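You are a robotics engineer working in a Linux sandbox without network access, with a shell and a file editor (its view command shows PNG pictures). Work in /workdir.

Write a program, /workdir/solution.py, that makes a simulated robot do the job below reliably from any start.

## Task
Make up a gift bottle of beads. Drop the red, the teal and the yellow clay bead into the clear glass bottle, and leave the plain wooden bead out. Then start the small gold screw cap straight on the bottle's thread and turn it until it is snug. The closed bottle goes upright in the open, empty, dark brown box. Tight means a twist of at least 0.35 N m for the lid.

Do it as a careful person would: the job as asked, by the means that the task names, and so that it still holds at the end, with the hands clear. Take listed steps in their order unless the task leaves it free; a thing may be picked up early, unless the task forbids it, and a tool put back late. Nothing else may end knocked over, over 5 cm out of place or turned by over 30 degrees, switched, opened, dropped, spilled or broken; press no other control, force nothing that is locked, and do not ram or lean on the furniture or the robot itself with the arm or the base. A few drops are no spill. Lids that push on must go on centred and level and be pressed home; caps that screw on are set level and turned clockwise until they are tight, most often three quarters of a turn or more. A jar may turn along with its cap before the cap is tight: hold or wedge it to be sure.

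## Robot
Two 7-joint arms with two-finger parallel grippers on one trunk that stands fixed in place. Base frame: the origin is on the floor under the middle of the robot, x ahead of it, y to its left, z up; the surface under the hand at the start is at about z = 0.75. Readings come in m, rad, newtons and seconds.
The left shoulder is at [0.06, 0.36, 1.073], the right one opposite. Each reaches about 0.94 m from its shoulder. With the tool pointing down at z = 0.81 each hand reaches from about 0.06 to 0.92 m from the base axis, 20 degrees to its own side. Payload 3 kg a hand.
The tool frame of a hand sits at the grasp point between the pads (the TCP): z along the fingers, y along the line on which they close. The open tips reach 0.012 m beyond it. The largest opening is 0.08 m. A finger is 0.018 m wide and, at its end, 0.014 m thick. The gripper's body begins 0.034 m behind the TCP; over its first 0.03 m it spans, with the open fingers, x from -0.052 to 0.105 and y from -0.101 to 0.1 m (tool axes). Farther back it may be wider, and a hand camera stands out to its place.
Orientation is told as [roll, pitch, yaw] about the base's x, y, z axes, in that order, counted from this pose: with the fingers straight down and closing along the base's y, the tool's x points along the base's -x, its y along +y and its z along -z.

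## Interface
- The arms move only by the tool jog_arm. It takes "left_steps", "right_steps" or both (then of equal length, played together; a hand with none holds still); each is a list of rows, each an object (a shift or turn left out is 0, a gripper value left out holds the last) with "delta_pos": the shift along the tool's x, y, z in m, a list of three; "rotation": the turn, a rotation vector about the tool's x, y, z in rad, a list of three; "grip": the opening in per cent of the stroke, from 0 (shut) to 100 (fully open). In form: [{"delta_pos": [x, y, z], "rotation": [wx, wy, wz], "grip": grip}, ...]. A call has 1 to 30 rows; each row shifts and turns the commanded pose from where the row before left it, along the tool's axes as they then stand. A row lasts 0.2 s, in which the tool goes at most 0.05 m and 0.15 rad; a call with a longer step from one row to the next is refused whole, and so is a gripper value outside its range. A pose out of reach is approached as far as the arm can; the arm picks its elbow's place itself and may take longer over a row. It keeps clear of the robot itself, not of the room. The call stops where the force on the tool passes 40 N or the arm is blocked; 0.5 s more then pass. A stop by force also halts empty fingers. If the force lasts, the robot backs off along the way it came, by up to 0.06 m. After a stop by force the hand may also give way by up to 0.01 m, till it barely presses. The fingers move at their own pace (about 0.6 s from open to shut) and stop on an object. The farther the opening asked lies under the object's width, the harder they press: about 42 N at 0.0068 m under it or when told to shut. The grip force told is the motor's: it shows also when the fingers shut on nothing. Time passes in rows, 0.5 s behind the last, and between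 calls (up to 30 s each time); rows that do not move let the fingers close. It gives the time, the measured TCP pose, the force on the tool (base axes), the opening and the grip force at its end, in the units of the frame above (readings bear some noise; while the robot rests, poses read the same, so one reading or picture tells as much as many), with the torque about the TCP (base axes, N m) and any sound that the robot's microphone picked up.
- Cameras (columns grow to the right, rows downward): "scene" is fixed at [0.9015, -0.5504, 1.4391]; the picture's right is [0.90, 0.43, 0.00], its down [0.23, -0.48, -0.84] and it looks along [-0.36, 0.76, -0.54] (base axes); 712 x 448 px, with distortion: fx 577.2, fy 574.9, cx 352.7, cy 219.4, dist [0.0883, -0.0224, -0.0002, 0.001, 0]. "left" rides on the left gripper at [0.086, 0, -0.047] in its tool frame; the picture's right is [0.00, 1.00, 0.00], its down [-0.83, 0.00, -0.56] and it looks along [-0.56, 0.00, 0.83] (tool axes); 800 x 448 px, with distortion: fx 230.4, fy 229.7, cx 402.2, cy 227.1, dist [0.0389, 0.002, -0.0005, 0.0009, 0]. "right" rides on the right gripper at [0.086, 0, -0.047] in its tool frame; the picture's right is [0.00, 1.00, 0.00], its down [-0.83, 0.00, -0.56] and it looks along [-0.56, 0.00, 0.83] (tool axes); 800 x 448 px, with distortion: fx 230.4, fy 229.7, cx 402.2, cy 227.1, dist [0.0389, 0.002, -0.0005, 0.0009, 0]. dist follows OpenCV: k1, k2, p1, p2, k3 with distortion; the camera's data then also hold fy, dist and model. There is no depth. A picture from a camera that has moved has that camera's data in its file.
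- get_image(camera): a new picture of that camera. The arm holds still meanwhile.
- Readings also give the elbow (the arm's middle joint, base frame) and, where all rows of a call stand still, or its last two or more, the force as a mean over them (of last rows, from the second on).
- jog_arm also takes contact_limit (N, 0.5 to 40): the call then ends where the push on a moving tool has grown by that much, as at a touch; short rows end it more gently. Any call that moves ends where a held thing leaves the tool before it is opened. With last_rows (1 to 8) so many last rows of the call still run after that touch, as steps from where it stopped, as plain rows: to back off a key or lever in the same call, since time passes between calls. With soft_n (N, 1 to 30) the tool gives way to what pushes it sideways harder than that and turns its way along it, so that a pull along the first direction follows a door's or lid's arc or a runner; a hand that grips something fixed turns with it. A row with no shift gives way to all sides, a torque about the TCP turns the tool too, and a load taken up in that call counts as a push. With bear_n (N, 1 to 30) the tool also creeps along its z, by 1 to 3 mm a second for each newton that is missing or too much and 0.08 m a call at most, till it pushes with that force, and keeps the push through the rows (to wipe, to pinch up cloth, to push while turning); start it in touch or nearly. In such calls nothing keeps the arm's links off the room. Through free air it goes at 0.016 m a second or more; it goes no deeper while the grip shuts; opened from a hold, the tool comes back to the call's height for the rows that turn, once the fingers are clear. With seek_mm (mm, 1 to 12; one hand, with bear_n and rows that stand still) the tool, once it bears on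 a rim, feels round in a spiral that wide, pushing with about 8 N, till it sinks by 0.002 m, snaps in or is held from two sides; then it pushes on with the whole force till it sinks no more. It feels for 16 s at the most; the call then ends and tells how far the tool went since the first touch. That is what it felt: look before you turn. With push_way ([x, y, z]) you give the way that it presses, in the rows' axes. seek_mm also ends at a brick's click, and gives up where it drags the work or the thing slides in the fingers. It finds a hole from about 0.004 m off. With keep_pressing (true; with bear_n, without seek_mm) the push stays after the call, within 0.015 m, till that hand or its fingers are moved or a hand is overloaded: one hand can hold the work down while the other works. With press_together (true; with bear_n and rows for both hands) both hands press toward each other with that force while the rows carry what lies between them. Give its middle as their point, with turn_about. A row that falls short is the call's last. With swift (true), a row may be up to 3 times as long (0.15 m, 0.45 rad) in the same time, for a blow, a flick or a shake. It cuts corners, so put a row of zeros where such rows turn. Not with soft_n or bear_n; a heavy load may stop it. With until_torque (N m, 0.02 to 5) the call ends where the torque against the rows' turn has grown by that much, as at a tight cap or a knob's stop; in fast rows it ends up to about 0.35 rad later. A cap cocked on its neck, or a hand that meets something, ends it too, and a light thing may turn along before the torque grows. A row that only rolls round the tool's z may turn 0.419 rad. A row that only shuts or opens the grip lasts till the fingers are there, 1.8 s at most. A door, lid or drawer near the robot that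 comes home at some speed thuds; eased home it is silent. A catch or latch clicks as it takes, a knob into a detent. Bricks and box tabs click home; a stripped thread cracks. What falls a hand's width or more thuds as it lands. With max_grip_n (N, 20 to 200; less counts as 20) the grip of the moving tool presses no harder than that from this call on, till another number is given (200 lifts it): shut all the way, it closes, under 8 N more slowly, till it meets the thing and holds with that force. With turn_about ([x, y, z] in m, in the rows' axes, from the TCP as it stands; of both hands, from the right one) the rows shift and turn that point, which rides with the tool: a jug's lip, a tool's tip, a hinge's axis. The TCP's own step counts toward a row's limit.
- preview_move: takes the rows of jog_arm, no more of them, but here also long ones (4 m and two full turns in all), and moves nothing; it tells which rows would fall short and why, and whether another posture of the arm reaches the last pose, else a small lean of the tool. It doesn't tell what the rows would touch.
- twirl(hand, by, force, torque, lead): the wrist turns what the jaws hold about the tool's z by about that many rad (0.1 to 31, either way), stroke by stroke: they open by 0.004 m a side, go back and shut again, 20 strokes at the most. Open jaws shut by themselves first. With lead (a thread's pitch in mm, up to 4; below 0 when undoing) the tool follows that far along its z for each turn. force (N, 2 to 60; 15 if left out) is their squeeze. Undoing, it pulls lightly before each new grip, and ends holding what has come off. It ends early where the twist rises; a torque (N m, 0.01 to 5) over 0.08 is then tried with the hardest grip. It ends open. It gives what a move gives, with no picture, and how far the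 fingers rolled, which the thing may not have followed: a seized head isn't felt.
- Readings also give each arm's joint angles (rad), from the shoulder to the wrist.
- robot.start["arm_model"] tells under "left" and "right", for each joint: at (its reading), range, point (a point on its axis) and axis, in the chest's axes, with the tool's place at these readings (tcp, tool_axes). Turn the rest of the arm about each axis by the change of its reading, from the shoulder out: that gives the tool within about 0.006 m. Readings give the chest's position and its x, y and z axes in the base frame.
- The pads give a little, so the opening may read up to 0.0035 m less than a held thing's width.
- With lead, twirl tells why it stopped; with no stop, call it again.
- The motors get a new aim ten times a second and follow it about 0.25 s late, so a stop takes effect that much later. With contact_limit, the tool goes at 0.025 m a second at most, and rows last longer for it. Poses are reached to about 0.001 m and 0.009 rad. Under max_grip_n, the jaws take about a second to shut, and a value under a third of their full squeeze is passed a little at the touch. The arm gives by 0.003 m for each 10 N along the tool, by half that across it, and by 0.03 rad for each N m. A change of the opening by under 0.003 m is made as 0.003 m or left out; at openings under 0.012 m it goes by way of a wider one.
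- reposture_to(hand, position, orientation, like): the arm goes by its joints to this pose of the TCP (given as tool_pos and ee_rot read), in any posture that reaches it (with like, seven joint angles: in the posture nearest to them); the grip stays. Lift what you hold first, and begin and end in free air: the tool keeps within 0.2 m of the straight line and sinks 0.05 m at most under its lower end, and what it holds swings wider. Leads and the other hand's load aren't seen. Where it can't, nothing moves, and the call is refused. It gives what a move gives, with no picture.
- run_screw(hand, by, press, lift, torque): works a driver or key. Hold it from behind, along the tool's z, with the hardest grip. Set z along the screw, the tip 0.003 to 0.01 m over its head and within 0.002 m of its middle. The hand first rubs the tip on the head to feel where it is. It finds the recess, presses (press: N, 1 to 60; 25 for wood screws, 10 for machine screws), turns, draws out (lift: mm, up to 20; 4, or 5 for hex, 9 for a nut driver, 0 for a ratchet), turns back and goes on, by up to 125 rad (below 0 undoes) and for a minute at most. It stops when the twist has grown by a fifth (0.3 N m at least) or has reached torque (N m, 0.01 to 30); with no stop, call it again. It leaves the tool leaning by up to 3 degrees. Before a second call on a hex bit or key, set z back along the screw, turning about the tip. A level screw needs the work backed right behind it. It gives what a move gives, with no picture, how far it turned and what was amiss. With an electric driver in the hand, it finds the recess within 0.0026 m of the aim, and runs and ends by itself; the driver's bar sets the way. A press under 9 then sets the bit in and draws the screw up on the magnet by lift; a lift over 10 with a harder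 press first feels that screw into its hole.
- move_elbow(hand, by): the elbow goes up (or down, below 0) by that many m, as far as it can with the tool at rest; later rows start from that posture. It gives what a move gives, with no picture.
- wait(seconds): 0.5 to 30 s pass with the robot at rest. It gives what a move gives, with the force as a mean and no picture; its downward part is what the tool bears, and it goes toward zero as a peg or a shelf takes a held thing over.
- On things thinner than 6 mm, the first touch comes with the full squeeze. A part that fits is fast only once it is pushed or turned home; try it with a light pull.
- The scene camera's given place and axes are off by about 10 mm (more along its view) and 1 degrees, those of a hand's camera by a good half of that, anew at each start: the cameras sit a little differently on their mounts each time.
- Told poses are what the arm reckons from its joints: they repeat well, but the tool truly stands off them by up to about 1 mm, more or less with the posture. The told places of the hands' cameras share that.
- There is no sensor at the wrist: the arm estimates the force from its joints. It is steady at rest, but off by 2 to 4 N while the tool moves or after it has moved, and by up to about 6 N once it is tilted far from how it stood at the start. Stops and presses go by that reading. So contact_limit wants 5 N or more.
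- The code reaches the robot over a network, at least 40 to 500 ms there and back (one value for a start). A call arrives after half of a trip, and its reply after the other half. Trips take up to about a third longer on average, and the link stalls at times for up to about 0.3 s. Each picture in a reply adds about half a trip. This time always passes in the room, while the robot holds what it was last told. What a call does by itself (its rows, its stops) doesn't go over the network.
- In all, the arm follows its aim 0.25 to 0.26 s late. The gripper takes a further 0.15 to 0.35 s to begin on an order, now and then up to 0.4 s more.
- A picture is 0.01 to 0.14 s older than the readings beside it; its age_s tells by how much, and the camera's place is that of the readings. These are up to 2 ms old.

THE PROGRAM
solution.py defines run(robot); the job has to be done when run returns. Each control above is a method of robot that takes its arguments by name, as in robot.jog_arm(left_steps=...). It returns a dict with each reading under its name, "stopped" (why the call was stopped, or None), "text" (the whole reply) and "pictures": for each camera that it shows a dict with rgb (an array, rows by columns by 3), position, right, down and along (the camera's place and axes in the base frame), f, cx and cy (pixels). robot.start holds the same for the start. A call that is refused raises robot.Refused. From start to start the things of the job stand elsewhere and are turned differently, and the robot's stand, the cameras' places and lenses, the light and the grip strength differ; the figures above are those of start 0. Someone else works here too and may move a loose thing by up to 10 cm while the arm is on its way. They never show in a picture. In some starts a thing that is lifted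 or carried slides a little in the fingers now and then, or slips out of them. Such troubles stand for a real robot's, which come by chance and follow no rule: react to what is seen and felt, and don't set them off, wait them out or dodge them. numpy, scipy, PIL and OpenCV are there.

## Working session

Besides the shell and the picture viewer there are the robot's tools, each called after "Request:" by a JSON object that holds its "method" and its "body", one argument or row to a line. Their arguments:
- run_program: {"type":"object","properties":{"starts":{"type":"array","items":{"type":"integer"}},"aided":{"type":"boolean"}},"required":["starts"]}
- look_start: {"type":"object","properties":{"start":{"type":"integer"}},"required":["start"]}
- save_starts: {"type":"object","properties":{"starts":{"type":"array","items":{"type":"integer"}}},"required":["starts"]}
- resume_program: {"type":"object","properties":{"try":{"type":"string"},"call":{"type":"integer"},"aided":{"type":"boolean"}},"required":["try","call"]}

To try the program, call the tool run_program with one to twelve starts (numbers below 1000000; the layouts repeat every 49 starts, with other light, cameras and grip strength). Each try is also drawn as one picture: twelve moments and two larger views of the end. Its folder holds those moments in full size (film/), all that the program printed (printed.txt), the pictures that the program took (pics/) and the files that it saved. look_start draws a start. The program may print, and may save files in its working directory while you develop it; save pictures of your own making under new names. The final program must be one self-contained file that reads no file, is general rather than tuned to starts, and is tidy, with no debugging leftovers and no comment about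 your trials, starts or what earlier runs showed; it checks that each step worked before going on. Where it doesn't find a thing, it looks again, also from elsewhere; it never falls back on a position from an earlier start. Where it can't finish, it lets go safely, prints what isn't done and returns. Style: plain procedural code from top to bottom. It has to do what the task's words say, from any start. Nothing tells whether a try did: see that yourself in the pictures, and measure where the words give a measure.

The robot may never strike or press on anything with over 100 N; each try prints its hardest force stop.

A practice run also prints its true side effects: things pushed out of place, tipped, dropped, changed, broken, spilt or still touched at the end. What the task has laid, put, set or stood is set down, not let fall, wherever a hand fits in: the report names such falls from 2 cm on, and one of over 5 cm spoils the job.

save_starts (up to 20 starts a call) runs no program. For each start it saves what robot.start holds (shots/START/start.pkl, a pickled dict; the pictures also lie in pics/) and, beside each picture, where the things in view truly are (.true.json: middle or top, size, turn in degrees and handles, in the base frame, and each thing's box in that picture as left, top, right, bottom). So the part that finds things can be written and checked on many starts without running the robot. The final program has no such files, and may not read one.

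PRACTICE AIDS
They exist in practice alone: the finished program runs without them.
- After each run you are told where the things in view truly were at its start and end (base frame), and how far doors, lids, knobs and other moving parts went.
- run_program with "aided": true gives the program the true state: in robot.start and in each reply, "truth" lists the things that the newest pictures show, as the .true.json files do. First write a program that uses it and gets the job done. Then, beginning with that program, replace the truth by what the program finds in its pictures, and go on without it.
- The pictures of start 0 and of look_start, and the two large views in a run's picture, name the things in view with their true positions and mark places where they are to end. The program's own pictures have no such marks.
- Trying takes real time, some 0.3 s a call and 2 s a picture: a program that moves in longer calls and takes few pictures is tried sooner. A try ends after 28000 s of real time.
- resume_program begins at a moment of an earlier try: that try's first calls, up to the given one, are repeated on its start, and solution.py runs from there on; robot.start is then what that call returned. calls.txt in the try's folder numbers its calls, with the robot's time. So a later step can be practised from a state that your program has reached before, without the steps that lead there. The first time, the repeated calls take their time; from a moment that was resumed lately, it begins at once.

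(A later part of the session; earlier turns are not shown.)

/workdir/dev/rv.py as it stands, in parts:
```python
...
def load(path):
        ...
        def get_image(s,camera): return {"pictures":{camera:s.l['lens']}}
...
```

Request:
{"method": "resume_program", "body": {
  "try": "043_start45",
  "call": 209,
  "aided": true
}}

```text
start 45: the program ran to its end; ended at 350 s after 10 calls; force stops 0; side effects: gift bottle/cap is still touched; picture: runs/044_start45/film.png
truly, at the start (base frame, m): clay bead middle [0.583, -0.109, 0.758], turned 126.0 degrees; gift bottle middle [0.725, -0.22, 0.814], turned -83.0 degrees; clay bead middle [0.617, -0.289, 0.758], turned 135.0 degrees; clay bead middle [0.527, -0.106, 0.758], turned -168.0 degrees; kraft gift box inside top [0.647, 0.2, 0.752], turned 3.0 degrees; kraft gift box middle [0.647, 0.2, 0.765], turned 3.0 degrees; wood bead middle [0.59, -0.33, 0.758], turned 0.0 degrees; lid middle [0.67, 0.05, 0.758], turned 0.0 degrees
truly, at the end (base frame, m): clay bead middle [0.649, 0.212, 0.776], turned 115.0 degrees; gift bottle middle [0.647, 0.195, 0.828], turned -84.0 degrees; clay bead middle [0.66, 0.187, 0.776], turned 60.0 degrees; clay bead middle [0.631, 0.205, 0.778], turned -73.0 degrees; kraft gift box inside top [0.647, 0.199, 0.752], turned 2.0 degrees; lid middle [0.647, 0.195, 0.888], turned 154.0 degrees; kraft gift box middle [0.647, 0.199, 0.765], turned 2.0 degrees; wooden plaque middle [0.815, 0.165, 0.756], turned -90.0 degrees; separated paint bottle middle [0.895, 0.2, 0.8], turned -90.0 degrees; filled resin mould middle [0.82, 0.42, 0.758], turned -90.0 degrees; separated paint bottle middle [0.94, 0.25, 0.8], turned -90.0 degrees; wooden rosette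 middle [0.91, 0.04, 0.754], turned -90.0 degrees; badge front middle [0.82, -0.08, 0.754], turned -90.0 degrees; wood bead middle [0.59, -0.33, 0.758], turned 0.0 degrees; filled resin mould middle [0.82, 0.51, 0.758], turned -90.0 degrees; badge front middle [0.88, -0.08, 0.754], turned -90.0 degrees
truly, parts that move: glue gun trigger slides from 0 (shut) to 14 (open) mm: -0 at the start, -0 to -0 on the way, -0 at the end
start [[0.6464, 0.2013, 0.8751], [0.0, 0.0, 0.028], [0.1, -1.2, -1.7], 0.0388, 38.5] stopped in row 8 (le [('tle', [0.646, 0.201, 0.816], 0), ('lid', [0.646, 0.201, 0.876], 0), ('box', [0.647, 0.2, 0.765], 0)]
open [[0.6465, 0.2013, 0.875], [0.0, 0.0, 0.028], [0.0, -1.0, -0.6], 0.0498, 0.0]  [('tle', [0.646, 0.197, 0.816], 1), ('lid', [0.646, 0.196, 0.876], 1), ('box', [0.647, 0.2, 0.765], 0)]
up [[0.6465, 0.2008, 0.8782], [0.0, 0.002, 0.028], [-0.3, 1.0, -2.6], 0.0498, 0.1]  [('tle', [0.646, 0.196, 0.819], 1), ('lid', [0.646, 0.195, 0.879], 1), ('box', [0.647, 0.199, 0.765], 0)]
up [[0.6465, 0.2009, 0.8824], [0.0, 0.0, 0.028], [0.7, -0.4, -3.5], 0.0498, 0.0]  [('tle', [0.646, 0.196, 0.824], 1), ('lid', [0.646, 0.195, 0.883], 1), ('box', [0.647, 0.199, 0.765], 0)]
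up [[0.6465, 0.201, 0.8863], [0.0, 0.0, 0.028], [0.8, 0.0, -2.7], 0.0498, 0.0]  [('tle', [0.646, 0.196, 0.827], 1), ('lid', [0.646, 0.195, 0.887], 1), ('box', [0.647, 0.199, 0.765], 0)]
down [[0.6463, 0.2013, 0.8749], [0.0, 0.002, 0.028], [0.0, 0.6, 1.3], 0.0498, 0.0]  [('tle', [0.646, 0.196, 0.816], 1), ('lid', [0.646, 0.196, 0.876], 1), ('box', [0.647, 0.199, 0.765], 0)]
roll [[0.6467, 0.2005, 0.8747], [-0.002, 0.0, -0.272], [-0.2, -0.4, -0.1], 0.0498, 0.1]  [('tle', [0.645, 0.195, 0.816], 0), ('lid', [0.645, 0.195, 0.875], 0), ('box', [0.647, 0.199, 0.765], 0)]
roll [[0.6459, 0.2003, 0.8749], [-0.003, 0.006, 0.335], [0.7, -0.6, 0.1], 0.0498, 0.1]  [('tle', [0.647, 0.195, 0.816], 0), ('lid', [0.647, 0.195, 0.876], 0), ('box', [0.647, 0.199, 0.765], 0)]
roll [[0.6465, 0.2012, 0.8747], [-0.007, 0.0, 0.03], [0.4, 0.2, -0.7], 0.0498, 0.1]  [('tle', [0.646, 0.196, 0.816], 0), ('lid', [0.646, 0.195, 0.875], 0), ('box', [0.647, 0.199, 0.765], 0)]
up [[0.6467, 0.2009, 0.887], [-0.005, 0.0, 0.031], [0.8, 0.9, -2.6], 0.0498, 0.1]  [('tle', [0.647, 0.195, 0.828], 0), ('lid', [0.647, 0.195, 0.888], 0), ('box', [0.647, 0.199, 0.765], 0)]
```

```bash
cd /workdir && cat > dev/free_lib.py <<'E'
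import numpy as np
def tr(r, name):
    t = [t for t in r.get("truth") or [] if t["name"] == name]
    return np.array(list(t[0]["centre"]) + [t[0]["tilt"], t[0]["yaw"]]) if t else np.full(5, np.nan)
def J(robot, rows, **k): return robot.jog_arm(left_steps=rows, **k)
def brief(r): return "F %s gap %.4f lid %s" % (r["left_ft_force"], r["left_finger_gap"], tr(r, "lid").round(3).tolist())
def stuck(robot):
    r = J(robot, [{"delta_pos": [0, 0, -0.004]}] * 2); z = tr(r, "lid")[2]
    J(robot, [{"delta_pos": [0, 0, 0.004]}] * 2)
    return z > 0.879
E
(cat dev/free_lib.py; cat <<'E'
def run(robot):
    robot.get_image(camera="left")
    J(robot, [{"grip": 62.5}, {}]); print("stuck", stuck(robot))
    J(robot, [{"grip": 0}, {}, {}], max_grip_n=20); r = J(robot, [{"grip": 62.5}, {}]); print("light regrip", brief(r), stuck(robot))
    for d in (0.002, 0.004, 0.007, 0.010):
        r = J(robot, [{"delta_pos": [0, 0, d / 4]}] * 4 + [{}, {}]); print("press", d, r["left_tool_pos"], brief(r))
        r = J(robot, [{"delta_pos": [0, 0, -d / 4]}] * 4); print("   back", brief(r))
        if tr(r, "lid")[2] < 0.877 and not stuck(robot): print("FREE"); return
        while tr(r, "lid")[2] > 0.8765: r = J(robot, [{"delta_pos": [0, 0, 0.001]}])
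E
) > solution.py
```

```text
(no output)
```

Request:
{"method": "resume_program", "body": {
  "try": "043_start45",
  "call": 209,
  "aided": true
}}

```text
start 45: the program ran to its end; ended at 368 s after 24 calls; force stops 0; side effects: gift bottle/cap is still touched; picture: runs/045_start45/film.png
truly, at the start (base frame, m): clay bead middle [0.583, -0.109, 0.758], turned 126.0 degrees; gift bottle middle [0.725, -0.22, 0.814], turned -83.0 degrees; clay bead middle [0.617, -0.289, 0.758], turned 135.0 degrees; clay bead middle [0.527, -0.106, 0.758], turned -168.0 degrees; kraft gift box inside top [0.647, 0.2, 0.752], turned 3.0 degrees; kraft gift box middle [0.647, 0.2, 0.765], turned 3.0 degrees; wood bead middle [0.59, -0.33, 0.758], turned 0.0 degrees; lid middle [0.67, 0.05, 0.758], turned 0.0 degrees
truly, at the end (base frame, m): clay bead middle [0.649, 0.21, 0.764], turned 115.0 degrees; gift bottle middle [0.646, 0.195, 0.816], turned -84.0 degrees; clay bead middle [0.659, 0.186, 0.764], turned 59.0 degrees; clay bead middle [0.631, 0.204, 0.766], turned -74.0 degrees; kraft gift box inside top [0.647, 0.198, 0.752], turned 3.0 degrees; lid middle [0.646, 0.195, 0.875], turned 154.0 degrees; kraft gift box middle [0.647, 0.198, 0.765], turned 3.0 degrees; wooden plaque middle [0.815, 0.165, 0.756], turned -90.0 degrees; separated paint bottle middle [0.895, 0.2, 0.8], turned -90.0 degrees; filled resin mould middle [0.82, 0.42, 0.758], turned -90.0 degrees; separated paint bottle middle [0.94, 0.25, 0.8], turned -90.0 degrees; wooden rosette middle [0.91, 0.04, 0.754], turned -90.0 degrees; badge front middle [0.82, -0.08, 0.754], turned -90.0 degrees; filled resin mould middle [0.82, 0.51, 0.758], turned -90.0 degrees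; wood bead middle [0.59, -0.33, 0.758], turned 0.0 degrees; badge front middle [0.88, -0.08, 0.754], turned -90.0 degrees
stuck True
light regrip F [0.8, -0.2, 0.4] gap 0.0496 lid [0.647, 0.196, 0.876, 1.0, 154.0] True
press 0.002 [0.6465, 0.2016, 0.8745] F [0.4, 1.5, 4.5] gap 0.0498 lid [0.646, 0.196, 0.875, 0.0, 154.0]
   back F [1.1, 1.5, 0.8] gap 0.0498 lid [0.646, 0.196, 0.875, 0.0, 154.0]
press 0.004 [0.6469, 0.2007, 0.8746] F [0.0, 0.0, 6.0] gap 0.0498 lid [0.647, 0.195, 0.875, 0.0, 154.0]
   back F [1.8, 0.0, 0.9] gap 0.0498 lid [0.646, 0.196, 0.875, 0.0, 154.0]
press 0.007 [0.6473, 0.2, 0.8745] F [-1.5, 0.0, 12.4] gap 0.0498 lid [0.647, 0.195, 0.875, 1.0, 154.0]
   back F [0.5, 0.0, -0.6] gap 0.0498 lid [0.647, 0.195, 0.875, 0.0, 154.0]
press 0.01 [0.6482, 0.1991, 0.8744] F [-1.9, 0.5, 15.5] gap 0.0498 lid [0.648, 0.194, 0.876, 1.0, 154.0]
   back F [-0.5, 0.6, -0.1] gap 0.0498 lid [0.646, 0.196, 0.875, 0.0, 154.0]
```

```bash
cd /workdir && (cat dev/free_lib.py; cat <<'E'
def run(robot):
    robot.get_image(camera="left")
    J(robot, [{"grip": 62.5}, {}])
    def attempt(tag, axis, angle, d=0.007):
        J(robot, [{"delta_pos": [0, 0, d / 4]}] * 4)
        for a in (angle, -2 * angle, angle):
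            r = J(robot, [{"rotation": (np.array(axis) * a / 5).tolist()}] * 5 + [{}]); print(tag, a, r["left_ft_torque"], brief(r))
        J(robot, [{"delta_pos": [0, 0, -d / 4]}] * 4)
        if not stuck(robot): print("FREE by", tag); return True
    attempt("roll", [0, 0, 1], 0.2) or attempt("lean", [0, 1, 0], 0.15) or attempt("tilt", [1, 0, 0], 0.1)
E
) > solution.py
```

```text
(no output)
```

Request:
{"method": "resume_program", "body": {
  "try": "043_start45",
  "call": 209,
  "aided": true
}}

```text
start 45: the program ran to its end; ended at 371 s after 23 calls; force stops 0; side effects: none; picture: runs/046_start45/film.png
truly, at the start (base frame, m): clay bead middle [0.583, -0.109, 0.758], turned 126.0 degrees; gift bottle middle [0.725, -0.22, 0.814], turned -83.0 degrees; clay bead middle [0.617, -0.289, 0.758], turned 135.0 degrees; clay bead middle [0.527, -0.106, 0.758], turned -168.0 degrees; kraft gift box inside top [0.647, 0.2, 0.752], turned 3.0 degrees; kraft gift box middle [0.647, 0.2, 0.765], turned 3.0 degrees; wood bead middle [0.59, -0.33, 0.758], turned 0.0 degrees; lid middle [0.67, 0.05, 0.758], turned 0.0 degrees
truly, at the end (base frame, m): clay bead middle [0.65, 0.209, 0.764], turned 117.0 degrees; gift bottle middle [0.647, 0.196, 0.816], turned -84.0 degrees; clay bead middle [0.654, 0.184, 0.764], turned 60.0 degrees; clay bead middle [0.637, 0.191, 0.766], turned -127.0 degrees; kraft gift box inside top [0.638, 0.198, 0.752], turned 2.0 degrees; lid middle [0.647, 0.196, 0.875], turned 154.0 degrees; kraft gift box middle [0.638, 0.198, 0.765], turned 2.0 degrees; wooden plaque middle [0.815, 0.165, 0.756], turned -90.0 degrees; separated paint bottle middle [0.895, 0.2, 0.8], turned -90.0 degrees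; filled resin mould middle [0.82, 0.42, 0.758], turned -90.0 degrees; separated paint bottle middle [0.94, 0.25, 0.8], turned -90.0 degrees; wooden rosette middle [0.91, 0.04, 0.754], turned -90.0 degrees; badge front middle [0.82, -0.08, 0.754], turned -90.0 degrees; filled resin mould middle [0.82, 0.51, 0.758], turned -90.0 degrees; wood bead middle [0.59, -0.33, 0.758], turned 0.0 degrees; badge front middle [0.88, -0.08, 0.754], turned -90.0 degrees
roll 0.2 [-0.21, -0.03, 0.05] F [1.8, -0.2, 10.2] gap 0.0498 lid [0.649, 0.195, 0.876, 1.0, 143.0]
roll -0.4 [-0.34, 0.44, -0.02] F [-3.1, -0.6, 11.6] gap 0.0498 lid [0.648, 0.194, 0.876, 2.0, 165.0]
roll 0.2 [-0.15, 0.16, 0.21] F [1.2, 0.1, 10.6] gap 0.0498 lid [0.649, 0.196, 0.876, 1.0, 154.0]
lean 0.15 [-0.09, -0.46, 0.11] F [4.8, -1.1, 10.1] gap 0.0500 lid [0.65, 0.194, 0.877, 7.0, 154.0]
lean -0.3 [-0.24, 0.93, 0.2] F [-3.0, -1.6, 13.8] gap 0.0500 lid [0.646, 0.194, 0.877, 6.0, 154.0]
lean 0.15 [-0.23, -0.43, 0.06] F [3.7, -0.3, 10.2] gap 0.0498 lid [0.65, 0.195, 0.876, 2.0, 154.0]
tilt 0.1 [-0.14, 0.24, 0.06] F [-0.7, -0.1, 6.5] gap 0.0500 lid [0.647, 0.195, 0.875, 0.0, 154.0]
tilt -0.2 [-0.04, 0.15, 0.12] F [1.8, -0.5, 1.5] gap 0.0500 lid [0.646, 0.197, 0.876, 1.0, 154.0]
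tilt 0.1 [0.01, 0.18, -0.05] F [1.6, -0.1, -1.0] gap 0.0498 lid [0.647, 0.196, 0.875, 0.0, 154.0]
FREE by tilt
```

```bash
cd /workdir && cat > dev/scan_lib.py <<'E'
from scipy.spatial.transform import Rotation
DOWN = np.diag([-1.0, 1, -1])
S = {}
def K(robot, rows, **k): S.update(J(robot, rows, **k)); return S
def go(robot, p, yaw):
    A = Rotation.from_euler("xyz", S["left_ee_rot"]).as_matrix() @ DOWN
    B = Rotation.from_euler("z", yaw).as_matrix() @ DOWN
    d = A.T @ (np.array(p) - S["left_tool_pos"]); w = Rotation.from_matrix(A.T @ B).as_rotvec()
    n = int(max(np.linalg.norm(d) / 0.02, np.linalg.norm(w) / 0.1)) + 1
    K(robot, [{"delta_pos": (d / n).tolist(), "rotation": (w / n).tolist()}] * n)
def rises(robot):
    z = tr(K(robot, [{"delta_pos": [0, 0, -0.004]}] * 2), "lid")[2]
    K(robot, [{"delta_pos": [0, 0, 0.004]}] * 2)
    return z > 0.879
def pry(robot, angle, d):
    rows = [{"delta_pos": [0, 0, d / 2]}] * 2
    for a in (angle, -2 * angle, angle): rows += [{"rotation": [a / 4, 0, 0]}] * 4
    K(robot, rows + [{"delta_pos": [0, 0, -d / 2]}] * 2)
def cycle(robot, yaw, squeeze, dz, dx=0.0, carry=False):
    lid = tr(S, "lid")
    go(robot, [lid[0] + dx * np.cos(yaw), lid[1] + dx * np.sin(yaw), 0.874 + dz], yaw)
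    K(robot, [{"grip": 0}, {}, {}], max_grip_n=squeeze); gap, F = S["left_finger_gap"], S["left_grasp_force"]
    if carry:
        K(robot, [{"delta_pos": [0, 0, -0.008]}])
        K(robot, [{"delta_pos": [0, 0, 0.005]}] * 2, contact_limit=6)
    a = tr(S, "lid"); b = tr(K(robot, [{"grip": 62.5}, {}]), "lid")
    drag = np.linalg.norm((a - b)[:2]); rel = (a[4] - np.degrees(yaw)) % 360
    how = ""
    if drag > 0.0035:
        how = "drag"
        for k, (angle, d) in enumerate([(0.1, 0.007), (0.1, 0.007), (0.15, 0.01), (0.15, 0.01), (0.2, 0.012), (0.2, 0.016)]):
            if not rises(robot): break
            pry(robot, angle, d); how = "pry%d" % (k + 1)
        else: raise SystemExit("cannot free")
    return rel, gap, F, how
def scan(robot, tag, yaws, *a, **k):
    out = [cycle(robot, y, *a, **k) for y in yaws]
    print(tag, "n", len(out), "gap %.4f..%.4f" % (min(o[1] for o in out), max(o[1] for o in out)), "F %.0f" % np.mean([o[2] for o in out]),
          "snags", [("%.1f" % o[0], o[1], o[3]) for o in out if o[3]], flush=True)
E
(cat dev/free_lib.py dev/scan_lib.py; cat <<'E'
def run(robot):
    S.update(robot.start); robot.get_image(camera="left"); K(robot, [{"grip": 62.5}, {}])
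    yaws = 0.028 + np.radians(np.arange(-15, 15, 0.75))
    scan(robot, "hard", yaws, 200, 0, carry=True)
    scan(robot, "light", yaws[::-1], 20, 0, carry=True)
    scan(robot, "hard high", yaws, 200, 0.004, carry=True)
E
) > solution.py
```

```text
(no output)
```

Request:
{"method": "resume_program", "body": {
  "try": "043_start45",
  "call": 202,
  "aided": true
}}

```text
start 45: the program ran to its end; ended at 1050 s after 602 calls; force stops 0; side effects: none; picture: runs/047_start45/film.png
truly, at the start (base frame, m): clay bead middle [0.583, -0.109, 0.758], turned 126.0 degrees; gift bottle middle [0.725, -0.22, 0.814], turned -83.0 degrees; clay bead middle [0.617, -0.289, 0.758], turned 135.0 degrees; clay bead middle [0.527, -0.106, 0.758], turned -168.0 degrees; kraft gift box inside top [0.647, 0.2, 0.752], turned 3.0 degrees; kraft gift box middle [0.647, 0.2, 0.765], turned 3.0 degrees; wood bead middle [0.59, -0.33, 0.758], turned 0.0 degrees; lid middle [0.67, 0.05, 0.758], turned 0.0 degrees
truly, at the end (base frame, m): clay bead middle [0.659, -0.093, 0.762], turned 115.0 degrees; gift bottle middle [0.657, -0.109, 0.814], turned -83.0 degrees; clay bead middle [0.67, -0.117, 0.762], turned 60.0 degrees; clay bead middle [0.642, -0.1, 0.764], turned -73.0 degrees; kraft gift box inside top [0.647, 0.2, 0.752], turned 3.0 degrees; lid middle [0.657, -0.109, 0.874], turned 154.0 degrees; badge front middle [0.82, -0.08, 0.754], turned -90.0 degrees; badge back middle [0.82, -0.16, 0.753], turned -90.0 degrees; badge front middle [0.88, -0.08, 0.754], turned -90.0 degrees; badge back middle [0.88, -0.16, 0.753], turned -90.0 degrees; wood bead middle [0.59, -0.33, 0.758], turned 0.0 degrees; plain card middle [0.85, -0.27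, 0.75], turned -90.0 degrees; badge front middle [0.94, -0.08, 0.754], turned -90.0 degrees; badge back middle [0.94, -0.16, 0.753], turned -90.0 degrees; wooden rosette middle [0.91, 0.04, 0.754], turned -90.0 degrees; kraft gift box middle [0.647, 0.2, 0.765], turned 3.0 degrees
truly, parts that move: glue gun trigger slides from 0 (shut) to 14 (open) mm: -0 at the start, -0 to -0 on the way, -0 at the end
hard n 40 gap 0.0391..0.0395 F 39 snags []
light n 40 gap 0.0388..0.0395 F 19 snags []
hard high n 40 gap 0.0384..0.0395 F 39 snags []
```

```bash
cd /workdir && (cat dev/free_lib.py; cat <<'E'
def run(robot):
    r = robot.start; print("start", r.get("left_tool_pos"), r.get("left_ee_rot"), r.get("left_ft_force"), r.get("left_finger_gap"), r.get("left_grasp_force"))
    r = robot.get_image(camera="left"); print(tr(r, "lid"), tr(r, "gift bottle"))
    print("open", brief(J(robot, [{"grip": 62.5}, {}])))
    print("up", brief(J(robot, [{"delta_pos": [0, 0, -0.004]}] * 2)))
E
) > solution.py
```

```text
(no output)
```

Request:
{"method": "resume_program", "body": {
  "try": "043_start45",
  "call": 203,
  "aided": true
}}

```text
start 45: the program ran to its end; ended at 332 s after 3 calls; force stops 0; side effects: gift bottle/cap is still touched; picture: runs/048_start45/film.png
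truly, at the start (base frame, m): clay bead middle [0.583, -0.109, 0.758], turned 126.0 degrees; gift bottle middle [0.725, -0.22, 0.814], turned -83.0 degrees; clay bead middle [0.617, -0.289, 0.758], turned 135.0 degrees; clay bead middle [0.527, -0.106, 0.758], turned -168.0 degrees; kraft gift box inside top [0.647, 0.2, 0.752], turned 3.0 degrees; kraft gift box middle [0.647, 0.2, 0.765], turned 3.0 degrees; wood bead middle [0.59, -0.33, 0.758], turned 0.0 degrees; lid middle [0.67, 0.05, 0.758], turned 0.0 degrees
truly, at the end (base frame, m): clay bead middle [0.657, -0.094, 0.771], turned 115.0 degrees; gift bottle middle [0.654, -0.11, 0.823], turned -84.0 degrees; clay bead middle [0.667, -0.118, 0.77], turned 60.0 degrees; clay bead middle [0.639, -0.1, 0.773], turned -73.0 degrees; kraft gift box inside top [0.647, 0.2, 0.752], turned 3.0 degrees; lid middle [0.654, -0.111, 0.882], turned 154.0 degrees; badge front middle [0.82, -0.08, 0.754], turned -90.0 degrees; badge back middle [0.82, -0.16, 0.753], turned -90.0 degrees; badge front middle [0.88, -0.08, 0.754], turned -90.0 degrees; wood bead middle [0.59, -0.33, 0.758], turned 0.0 degrees; badge back middle [0.88, -0.16, 0.753], turned -90.0 degrees; plain card middle [0.85, -0.27, 0.75], turned -90.0 degrees; badge front middle [0.94, -0.08, 0.754], turned -90.0 degrees; badge back middle [0.94, -0.16, 0.753], turned -90.0 degrees; wooden rosette middle [0.91, 0.04, 0.754], turned -90.0 degrees; kraft gift box middle [0.647, 0.2, 0.765], turned 3.0 degrees
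start [0.6542, -0.1053, 0.8735] [0.0, 0.002, 0.033] [0.2, -0.1, -0.3] 0.039 39.0
[ 6.54e-01 -1.05e-01  8.74e-01  0.00e+00  1.54e+02] [  0.654  -0.106   0.814   0.    -84.   ]
open F [0.9, 0.0, -1.0] gap 0.0498 lid [0.654, -0.111, 0.874, 1.0, 154.0]
up F [1.2, -0.8, -3.5] gap 0.0500 lid [0.654, -0.111, 0.882, 0.0, 154.0]
```

Request:
{"method": "resume_program", "body": {
  "try": "043_start45",
  "call": 207,
  "aided": true
}}

```text
start 45: the program ran to its end; ended at 339 s after 3 calls; force stops 0; side effects: gift bottle/cap is still touched; picture: runs/049_start45/film.png
truly, at the start (base frame, m): clay bead middle [0.583, -0.109, 0.758], turned 126.0 degrees; gift bottle middle [0.725, -0.22, 0.814], turned -83.0 degrees; clay bead middle [0.617, -0.289, 0.758], turned 135.0 degrees; clay bead middle [0.527, -0.106, 0.758], turned -168.0 degrees; kraft gift box inside top [0.647, 0.2, 0.752], turned 3.0 degrees; kraft gift box middle [0.647, 0.2, 0.765], turned 3.0 degrees; wood bead middle [0.59, -0.33, 0.758], turned 0.0 degrees; lid middle [0.67, 0.05, 0.758], turned 0.0 degrees
truly, at the end (base frame, m): clay bead middle [0.649, 0.214, 0.814], turned 114.0 degrees; gift bottle middle [0.646, 0.197, 0.866], turned -84.0 degrees; clay bead middle [0.659, 0.189, 0.814], turned 59.0 degrees; clay bead middle [0.631, 0.207, 0.816], turned -72.0 degrees; kraft gift box inside top [0.647, 0.2, 0.752], turned 3.0 degrees; lid middle [0.646, 0.196, 0.926], turned 154.0 degrees; kraft gift box middle [0.647, 0.2, 0.765], turned 3.0 degrees; wooden plaque middle [0.815, 0.165, 0.756], turned -90.0 degrees; separated paint bottle middle [0.895, 0.2, 0.8], turned -90.0 degrees; separated paint bottle middle [0.94, 0.25, 0.8], turned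 -90.0 degrees; filled resin mould middle [0.82, 0.42, 0.758], turned -90.0 degrees; wooden rosette middle [0.91, 0.04, 0.754], turned -90.0 degrees; badge front middle [0.82, -0.08, 0.754], turned -90.0 degrees; wood bead middle [0.59, -0.33, 0.758], turned 0.0 degrees; filled resin mould middle [0.82, 0.51, 0.758], turned -90.0 degrees; badge front middle [0.88, -0.08, 0.754], turned -90.0 degrees
start [0.6461, 0.2018, 0.9173] [0.004, -0.005, 0.023] [0.7, 0.8, -2.4] 0.0388 38.5
[  0.646   0.202   0.918   0.    154.   ] [  0.646   0.202   0.858   0.    -84.   ]
open F [-0.3, 0.2, -2.5] gap 0.0498 lid [0.646, 0.196, 0.917, 1.0, 154.0]
up F [0.5, -0.1, -3.8] gap 0.0498 lid [0.646, 0.196, 0.926, 1.0, 154.0]
```

```bash
cd /workdir && python - <<'E'
s=open('dev/scan_lib.py').read()
s=s.replace('def cycle(robot, yaw, squeeze, dz, dx=0.0, carry=False):','def cycle(robot, yaw, squeeze, dz, off=0.0, carry=False, wide=0.066, first=None, stay=False):')
s=s.replace('''    go(robot, [lid[0] + dx * np.cos(yaw), lid[1] + dx * np.sin(yaw), 0.874 + dz], yaw)
''','''    K(robot, [{"grip": wide / 0.0008}, {}])
    o = RNG.uniform(-off, off, 2) - np.clip(lid[:2] - HOME, -0.02, 0.02) / 0.02 * off / 2
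    if not stay: go(robot, [lid[0] + o[0], lid[1] + o[1], 0.874 + dz], yaw)
    if first: K(robot, [{"grip": first / 0.0008}, {}])
''')
s=s.replace('S = {}','S = {}; RNG = np.random.default_rng(1); HOME = np.array([0.654, -0.106])')
s=s.replace('return rel, gap, F, how','return rel, gap, F, how + (" off %s" % (o * 1e3).round(1) if how else "")')
open('dev/scan_lib.py','w').write(s)
E
(cat dev/free_lib.py dev/scan_lib.py; cat <<'E'
def run(robot):
    S.update(robot.start); print(S["left_tool_pos"], S["left_ee_rot"], tr(S, "lid"))
    K(robot, [{"grip": 0}, {}, {}], max_grip_n=200); a = tr(S, "lid"); print("exact", a, tr(K(robot, [{"grip": 62.5}, {}]), "lid"))
    robot.get_image(camera="left")
    for k in range(4):
        if not rises(robot): print("free after", k); break
        pry(robot, 0.1, 0.007)
    else: return
    yaws = 0.028 + np.radians(np.arange(-15, 15, 0.25))
    scan(robot, "hard wide", yaws, 200, 0, off=0.003)
E
) > solution.py
```

```text
(no output)
```

Request:
{"method": "resume_program", "body": {
  "try": "043_start45",
  "call": 202,
  "aided": true
}}

```text
start 45: the program crashed; ended at 982 s after 486 calls; force stops 0; side effects: gift bottle/cap is still touched; picture: runs/050_start45/film.png
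truly, at the start (base frame, m): clay bead middle [0.583, -0.109, 0.758], turned 126.0 degrees; gift bottle middle [0.725, -0.22, 0.814], turned -83.0 degrees; clay bead middle [0.617, -0.289, 0.758], turned 135.0 degrees; clay bead middle [0.527, -0.106, 0.758], turned -168.0 degrees; kraft gift box inside top [0.647, 0.2, 0.752], turned 3.0 degrees; kraft gift box middle [0.647, 0.2, 0.765], turned 3.0 degrees; wood bead middle [0.59, -0.33, 0.758], turned 0.0 degrees; lid middle [0.67, 0.05, 0.758], turned 0.0 degrees
truly, at the end (base frame, m): clay bead middle [0.656, -0.097, 0.762], turned 115.0 degrees; gift bottle middle [0.652, -0.114, 0.814], turned -85.0 degrees; clay bead middle [0.664, -0.121, 0.763], turned 58.0 degrees; clay bead middle [0.638, -0.104, 0.764], turned -73.0 degrees; kraft gift box inside top [0.647, 0.2, 0.752], turned 3.0 degrees; lid middle [0.651, -0.113, 0.874], turned 153.0 degrees; badge front middle [0.82, -0.08, 0.754], turned -90.0 degrees; badge back middle [0.82, -0.16, 0.753], turned -90.0 degrees; wood bead middle [0.59, -0.33, 0.758], turned 0.0 degrees; badge front middle [0.88, -0.08, 0.754], turned -90.0 degrees; badge back middle [0.88, -0.16, 0.753], turned -90.0 degrees; plain card middle [0.85, -0.27, 0.75], turned -90.0 degrees; badge front middle [0.94, -0.08, 0.754], turned -90.0 degrees; badge back middle [0.94, -0.16, 0.753], turned -90.0 degrees; wooden rosette middle [0.91, 0.04, 0.754], turned -90.0 degrees; kraft gift box middle [0.647, 0.2, 0.765], turned 3.0 degrees
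[0.6543, -0.1054, 0.8734] [-0.002, 0.002, 0.028] [ 6.54e-01 -1.07e-01  8.74e-01  0.00e+00  1.54e+02]
exact [ 6.54e-01 -1.05e-01  8.74e-01  0.00e+00  1.54e+02] [ 6.54e-01 -1.11e-01  8.74e-01  1.00e+00  1.54e+02]
free after 3
cannot free
```

```bash
cd /workdir && cat > dev/scan2.py <<'E'
from scipy.spatial.transform import Rotation
DOWN = np.diag([-1.0, 1, -1])
S = {}; RNG = np.random.default_rng(2); HOME = np.array([0.654, -0.106])
def K(robot, rows, **k): S.update(J(robot, rows, **k)); return S
def axes(): return Rotation.from_euler("xyz", S["left_ee_rot"]).as_matrix() @ DOWN
def rows_to(p, yaw, lean):
    A = axes(); B = Rotation.from_euler("yz", [-lean, yaw]).as_matrix() @ DOWN
    d = np.array(p) - S["left_tool_pos"]; w = Rotation.from_matrix(A.T @ B).as_rotvec()
    n = int(max(np.linalg.norm(d) / 0.02, np.linalg.norm(w) / 0.12)) + 1
    return [{"delta_pos": ((A @ Rotation.from_rotvec(w * i / n).as_matrix()).T @ d / n).tolist(), "rotation": (w / n).tolist()} for i in range(n)]
def rises(robot):
    up = (axes().T @ [0, 0, 0.004])
    z = tr(K(robot, [{"delta_pos": up.tolist()}] * 2), "lid")[2]
    K(robot, [{"delta_pos": (-up).tolist()}] * 2)
    return z > 0.879
def pry(robot, angle, force):
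    p, e = np.array(S["left_tool_pos"]), axes()
    yaw = np.arctan2(-e[0, 1], e[1, 1]); lean = np.arctan2(e[:2, 2] @ [np.cos(yaw), np.sin(yaw)], -e[2, 2])
    rows = [{}] * 3
    for a in (angle, -angle, -angle, angle): rows += [{"rotation": [a / 4, 0, 0]}] * 4
    K(robot, rows, bear_n=force)
    K(robot, rows_to(p, yaw, lean))
def free(robot):
    for k, (angle, force) in enumerate([(0.1, 15), (0.15, 20), (0.2, 25), (0.2, 30), (0.25, 30), (0.25, 30)]):
        if not rises(robot): return k
        pry(robot, angle, force)
    print("cannot free", brief(S)); raise SystemExit
def scan(robot, tag, n, squeeze, dz=0.0, lean=0.0, off=0.003):
    events = 0
    for i in range(n):
        lid = tr(S, "lid"); yaw = RNG.uniform(-0.3, 0.3)
        if lid[3] > 20: print("tipped"); raise SystemExit
        o = RNG.uniform(-off, off, 2) - np.clip(lid[:2] - HOME, -0.02, 0.02) / 0.02 * off / 2
        K(robot, rows_to([lid[0] + o[0], lid[1] + o[1], 0.874 + dz], yaw, lean) + [{}])
        K(robot, [{"grip": 0}, {}, {}], max_grip_n=squeeze); gap = S["left_finger_gap"]; a = tr(S, "lid"); rel = (a[:3] - S["left_tool_pos"]) @ axes()
        b = tr(K(robot, [{"grip": 82.5}, {}]), "lid")
        if np.linalg.norm((a - b)[:2]) > 0.004:
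            events += 1
            print("  %s #%d drag %.0f gap %.4f yaw %.0f x %.1f" % (tag, i, 1e3 * np.linalg.norm((a - b)[:2]), gap, (a[4] - np.degrees(yaw)) % 360, rel[0] * 1e3), end=" ", flush=True)
            print("pries", free(robot), flush=True)
    print(tag, events, "of", n, flush=True)
E
(cat dev/free_lib.py dev/scan2.py; cat <<'E'
def run(robot):
    S.update(robot.start)
    K(robot, [{"grip": 0}, {}, {}], max_grip_n=200); K(robot, [{"grip": 82.5}, {}]); robot.get_image(camera="left")
    print("exact: pries", free(robot), flush=True)
    scan(robot, "hard", 400, 200)
    scan(robot, "light", 400, 20)
    scan(robot, "lean", 400, 200, lean=0.25)
E
) > solution.py
```

```text
(no output)
```

Request:
{"method": "resume_program", "body": {
  "try": "043_start45",
  "call": 202,
  "aided": true
}}

```text
start 45: the program ran to its end; ended at 7094 s after 5145 calls; force stops 0; side effects: none; picture: runs/051_start45/film.png
truly, at the start (base frame, m): clay bead middle [0.583, -0.109, 0.758], turned 126.0 degrees; gift bottle middle [0.725, -0.22, 0.814], turned -83.0 degrees; clay bead middle [0.617, -0.289, 0.758], turned 135.0 degrees; clay bead middle [0.527, -0.106, 0.758], turned -168.0 degrees; kraft gift box inside top [0.647, 0.2, 0.752], turned 3.0 degrees; kraft gift box middle [0.647, 0.2, 0.765], turned 3.0 degrees; wood bead middle [0.59, -0.33, 0.758], turned 0.0 degrees; lid middle [0.67, 0.05, 0.758], turned 0.0 degrees
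truly, at the end (base frame, m): clay bead middle [0.57, -0.281, 0.762], turned 106.0 degrees; gift bottle middle [0.559, -0.292, 0.814], turned -93.0 degrees; clay bead middle [0.558, -0.307, 0.762], turned -125.0 degrees; clay bead middle [0.54, -0.293, 0.764], turned -126.0 degrees; kraft gift box inside top [0.647, 0.2, 0.752], turned 3.0 degrees; lid middle [0.559, -0.292, 0.874], turned 145.0 degrees; wood bead middle [0.59, -0.33, 0.758], turned 0.0 degrees; gift tag middle [0.83, -0.395, 0.751], turned -90.0 degrees; badge back middle [0.82, -0.16, 0.753], turned -90.0 degrees; plain card middle [0.85, -0.27, 0.75], turned -90.0 degrees; badge front middle [0.82, -0.08, 0.754], turned -90.0 degrees; badge front middle [0.88, -0.08, 0.754], turned -90.0 degrees; gift tag middle [0.94, -0.395, 0.751], turned -90.0 degrees; badge back middle [0.94, -0.16, 0.753], turned -90.0 degrees; badge front middle [0.94, -0.08, 0.754], turned -90.0 degrees
48 x -9.3 pries 0
  light #364 drag 13 gap 0.0397 yaw 140 x -9.2 pries 0
  light #365 drag 13 gap 0.0397 yaw 140 x -8.6 pries 0
  light #366 drag 13 gap 0.0397 yaw 145 x -9.0 pries 0
  light #367 drag 13 gap 0.0397 yaw 143 x -8.9 pries 0
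  light #368 drag 13 gap 0.0397 yaw 158 x -8.7 pries 0
  light #369 drag 13 gap 0.0397 yaw 142 x -8.2 pries 0
  light #370 drag 13 gap 0.0397 yaw 170 x -7.8 pries 0
  light #371 drag 13 gap 0.0397 yaw 141 x -8.1 pries 0
  light #372 drag 13 gap 0.0403 yaw 173 x -7.3 pries 0
  light #373 drag 13 gap 0.0405 yaw 166 x -7.2 pries 0
  light #374 drag 13 gap 0.0405 yaw 155 x -7.3 pries 0
  light #375 drag 13 gap 0.0405 yaw 170 x -7.5 pries 0
  light #376 drag 12 gap 0.0405 yaw 157 x -7.2 pries 0
  light #377 drag 13 gap 0.0405 yaw 161 x -7.6 pries 0
  light #378 drag 13 gap 0.0405 yaw 159 x -7.7 pries 0
  light #379 drag 13 gap 0.0405 yaw 161 x -8.7 pries 0
  light #380 drag 13 gap 0.0403 yaw 142 x -7.7 pries 0
  light #381 drag 13 gap 0.0403 yaw 147 x -8.1 pries 0
  light #382 drag 13 gap 0.0401 yaw 148 x -8.4 pries 0
  light #383 drag 13 gap 0.0401 yaw 151 x -7.9 pries 0
  light #384 drag 13 gap 0.0401 yaw 158 x -8.0 pries 0
  light #385 drag 13 gap 0.0401 yaw 162 x -7.4 pries 0
  light #386 drag 13 gap 0.0401 yaw 147 x -8.0 pries 0
  light #387 drag 13 gap 0.0399 yaw 144 x -7.8 pries 0
  light #388 drag 13 gap 0.0399 yaw 144 x -8.2 pries 0
  light #389 drag 13 gap 0.0397 yaw 137 x -8.6 pries 0
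  light #390 drag 13 gap 0.0399 yaw 139 x -8.4 pries 0
  light #391 drag 13 gap 0.0401 yaw 167 x -9.2 pries 0
  light #392 drag 13 gap 0.0401 yaw 140 x -9.5 pries 0
  light #393 drag 13 gap 0.0401 yaw 160 x -9.5 pries 0
  light #394 drag 13 gap 0.0401 yaw 139 x -9.6 pries 0
  light #395 drag 13 gap 0.0401 yaw 165 x -9.6 pries 0
  light #396 drag 14 gap 0.0401 yaw 154 x -8.5 pries 0
  light #397 drag 14 gap 0.0399 yaw 172 x -8.8 pries 0
  light #398 drag 13 gap 0.0401 yaw 140 x -8.4 pries 0
  light #399 drag 13 gap 0.0399 yaw 167 x -7.2 pries 0
light 400 of 400
  lean #0 drag 12 gap 0.0399 yaw 172 x -3.9 pries 0
  lean #1 drag 9 gap 0.0395 yaw 156 x -3.5 pries 0
  lean #263 drag 7 gap 0.0390 yaw 163 x -7.9 pries 0
  lean #281 drag 4 gap 0.0395 yaw 161 x -1.0 pries 0
  lean #283 drag 4 gap 0.0395 yaw 151 x -2.8 pries 0
  lean #325 drag 5 gap 0.0395 yaw 163 x 0.5 pries 0
  lean #326 drag 4 gap 0.0391 yaw 139 x -1.3 pries 0
  lean #394 drag 4 gap 0.0393 yaw 156 x 1.4 pries 0
  lean #395 drag 4 gap 0.0388 yaw 142 x 0.8 pries 0
lean 9 of 400
```

```bash
cd /workdir && f=runs/051_start45/printed.txt; grep -v "^  light\|^  hard" $f | head; echo; grep "^  hard" $f | head -24; echo ...; grep -c "^  hard" $f; grep "^  light" $f | head -3; echo; grep -v "pries 0" $f
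```

```text
exact: pries 1
hard 351 of 400
light 400 of 400
  lean #0 drag 12 gap 0.0399 yaw 172 x -3.9 pries 0
  lean #1 drag 9 gap 0.0395 yaw 156 x -3.5 pries 0
  lean #263 drag 7 gap 0.0390 yaw 163 x -7.9 pries 0
  lean #281 drag 4 gap 0.0395 yaw 161 x -1.0 pries 0
  lean #283 drag 4 gap 0.0395 yaw 151 x -2.8 pries 0
  lean #325 drag 5 gap 0.0395 yaw 163 x 0.5 pries 0
  lean #326 drag 4 gap 0.0391 yaw 139 x -1.3 pries 0

  hard #0 drag 12 gap 0.0388 yaw 152 x 0.4 pries 0
  hard #1 drag 13 gap 0.0390 yaw 152 x 0.2 pries 0
  hard #2 drag 13 gap 0.0393 yaw 153 x -0.2 pries 0
  hard #3 drag 13 gap 0.0391 yaw 153 x 0.6 pries 0
  hard #13 drag 9 gap 0.0390 yaw 153 x 3.0 pries 0
  hard #34 drag 4 gap 0.0395 yaw 147 x -0.6 pries 0
  hard #41 drag 14 gap 0.0390 yaw 155 x -0.7 pries 1
  hard #44 drag 4 gap 0.0391 yaw 136 x -1.8 pries 0
  hard #49 drag 4 gap 0.0395 yaw 141 x -1.3 pries 0
  hard #57 drag 14 gap 0.0388 yaw 155 x -0.5 pries 1
  hard #58 drag 13 gap 0.0386 yaw 154 x -0.4 pries 0
  hard #59 drag 13 gap 0.0386 yaw 155 x -0.7 pries 0
  hard #60 drag 13 gap 0.0386 yaw 154 x -0.3 pries 0
  hard #61 drag 13 gap 0.0386 yaw 163 x -0.6 pries 0
  hard #62 drag 13 gap 0.0386 yaw 143 x -0.8 pries 0
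  hard #63 drag 13 gap 0.0386 yaw 151 x -1.3 pries 0
  hard #64 drag 13 gap 0.0386 yaw 152 x -0.7 pries 0
  hard #65 drag 13 gap 0.0388 yaw 152 x -0.5 pries 0
  hard #66 drag 13 gap 0.0386 yaw 164 x -0.9 pries 0
  hard #67 drag 13 gap 0.0386 yaw 163 x -0.7 pries 0
  hard #68 drag 13 gap 0.0386 yaw 164 x -0.9 pries 0
  hard #69 drag 13 gap 0.0386 yaw 144 x -0.8 pries 0
  hard #70 drag 13 gap 0.0386 yaw 144 x -0.6 pries 0
  hard #71 drag 13 gap 0.0386 yaw 152 x -1.1 pries 0
...
351
  light #0 drag 13 gap 0.0401 yaw 145 x -8.2 pries 0
  light #1 drag 14 gap 0.0401 yaw 143 x -7.8 pries 0
  light #2 drag 13 gap 0.0403 yaw 172 x -8.3 pries 0

exact: pries 1
  hard #41 drag 14 gap 0.0390 yaw 155 x -0.7 pries 1
  hard #57 drag 14 gap 0.0388 yaw 155 x -0.5 pries 1
  hard #96 drag 13 gap 0.0386 yaw 158 x -0.6 pries 1
  hard #155 drag 13 gap 0.0386 yaw 168 x -1.7 pries 1
hard 351 of 400
light 400 of 400
lean 9 of 400
```

```bash
cd /workdir && cp dev/final_043.py solution.py && python - <<'E'
import cv2,numpy as np
T=[cv2.imread('runs/043_start%d/film.png'%s)[:600] for s in (85,46,47)]
for t,s in zip(T,(85,46,47)): cv2.putText(t,'start %d'%s,(200,20),0,0.6,(0,255,0),2)
cv2.imwrite('dev/m.png',np.vstack(T))
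E
python - <<'E'
import json,glob,os
for s in (85,46,47,83,42):
    d='/workdir/runs/043_start%d/'%s
    times=[l.split()[1] for l in open(d+'calls.txt') if 'get_image' in l]
    P=sorted(f for f in glob.glob(d+'pics/*.json') if not os.path.basename(f).startswith('000'))
    out=[]
    for t,f in zip(times,P):
        j=json.load(open(f)); p=j['position']
        out.append('%.0f%s%s'%(float(t),'L' if 'left' in f else 'R','^' if p[2]>1.0 else ('_' if p[2]<0.97 else '')))
    print(s,' '.join(out[10:]), '|', sorted(set(l.split()[3] for l in open(d+'calls.txt'))))
E
```

```text
85 76R 98R 105R 121R 126R_ 130R 134R 154R 167L 184L 190L_ 193L 208R 224R 230R_ 234R 239R 251L 301R 312L 315L^ 319L^ 326L^ 331L^ 337L^ 342L^ 346L^ 358R^ 363R^ 367R^ 371R^ 375R^ 459L^ 462L^ 468L^ 472L^ 477L^ 484R^ 487R^ 492R^ 497R^ 502R^ 602L^ 607L^ 613L^ 616L^ 619L^ 628R^ 632R^ 638R^ 643R^ 647R^ 653R 664L 710R_ 723L 890L 897L 910L_ 919L 919L | ['get_image', 'jog_arm']
46 72R 94R 103L 119L 122L_ 127L 140R 158R 162R_ 167R 172R_ 191R 195R_ 202R 205R 217L 270R 283L 294R 303L 350R 365L 367L^ 369L^ 376L^ 380L^ 386L^ 389L^ 394L^ 405R^ 408R^ 413R^ 417R^ 421R^ 530L^ 533L^ 538L^ 542L^ 546L^ 559R^ 564R^ 568R^ 571R^ 575R^ 581R 595L 642R_ 654L 792L 799L 813L_ 821L 822L | ['get_image', 'jog_arm']
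47 57R 72R 80R 99R 103R_ 108R 112R 127R 132R_ 135R 139R 154R 157R 174R 176R_ 180R 183R 194L 237R 248L 288R 300L 303L^ 306L^ 311L^ 314L^ 318L^ 321L^ 323L^ 332R^ 334R^ 338R^ 342R^ 346R^ 441L^ 445L^ 449L^ 452L^ 456L^ 464R^ 466R^ 470R^ 474R^ 478R^ 484R 495L 536R_ 546L 637L 644L 658L_ 665L 665L | ['get_image', 'jog_arm']
83 58R 78R 81R 96R 99R_ 102R 114L 128L 136R 150R 152R 168R 173R_ 176R 180R 198R 200R_ 204R 207R 219L 264R_ 273L 335R 345L 355R 365L 408R_ 418L 504L 509L 520L 526L 532L 546L_ 552L 552L | ['get_image', 'jog_arm']
42 61R 76R 86L 102L 104L_ 109L 112L 127L 132L_ 135L 145R 161R 165R_ 168R 171R 182L 228R 237L 278R_ 287L 397L 403L 417L 421L 426L 438L 441L 444L 453L_ 459L 460L | ['get_image', 'jog_arm']
```

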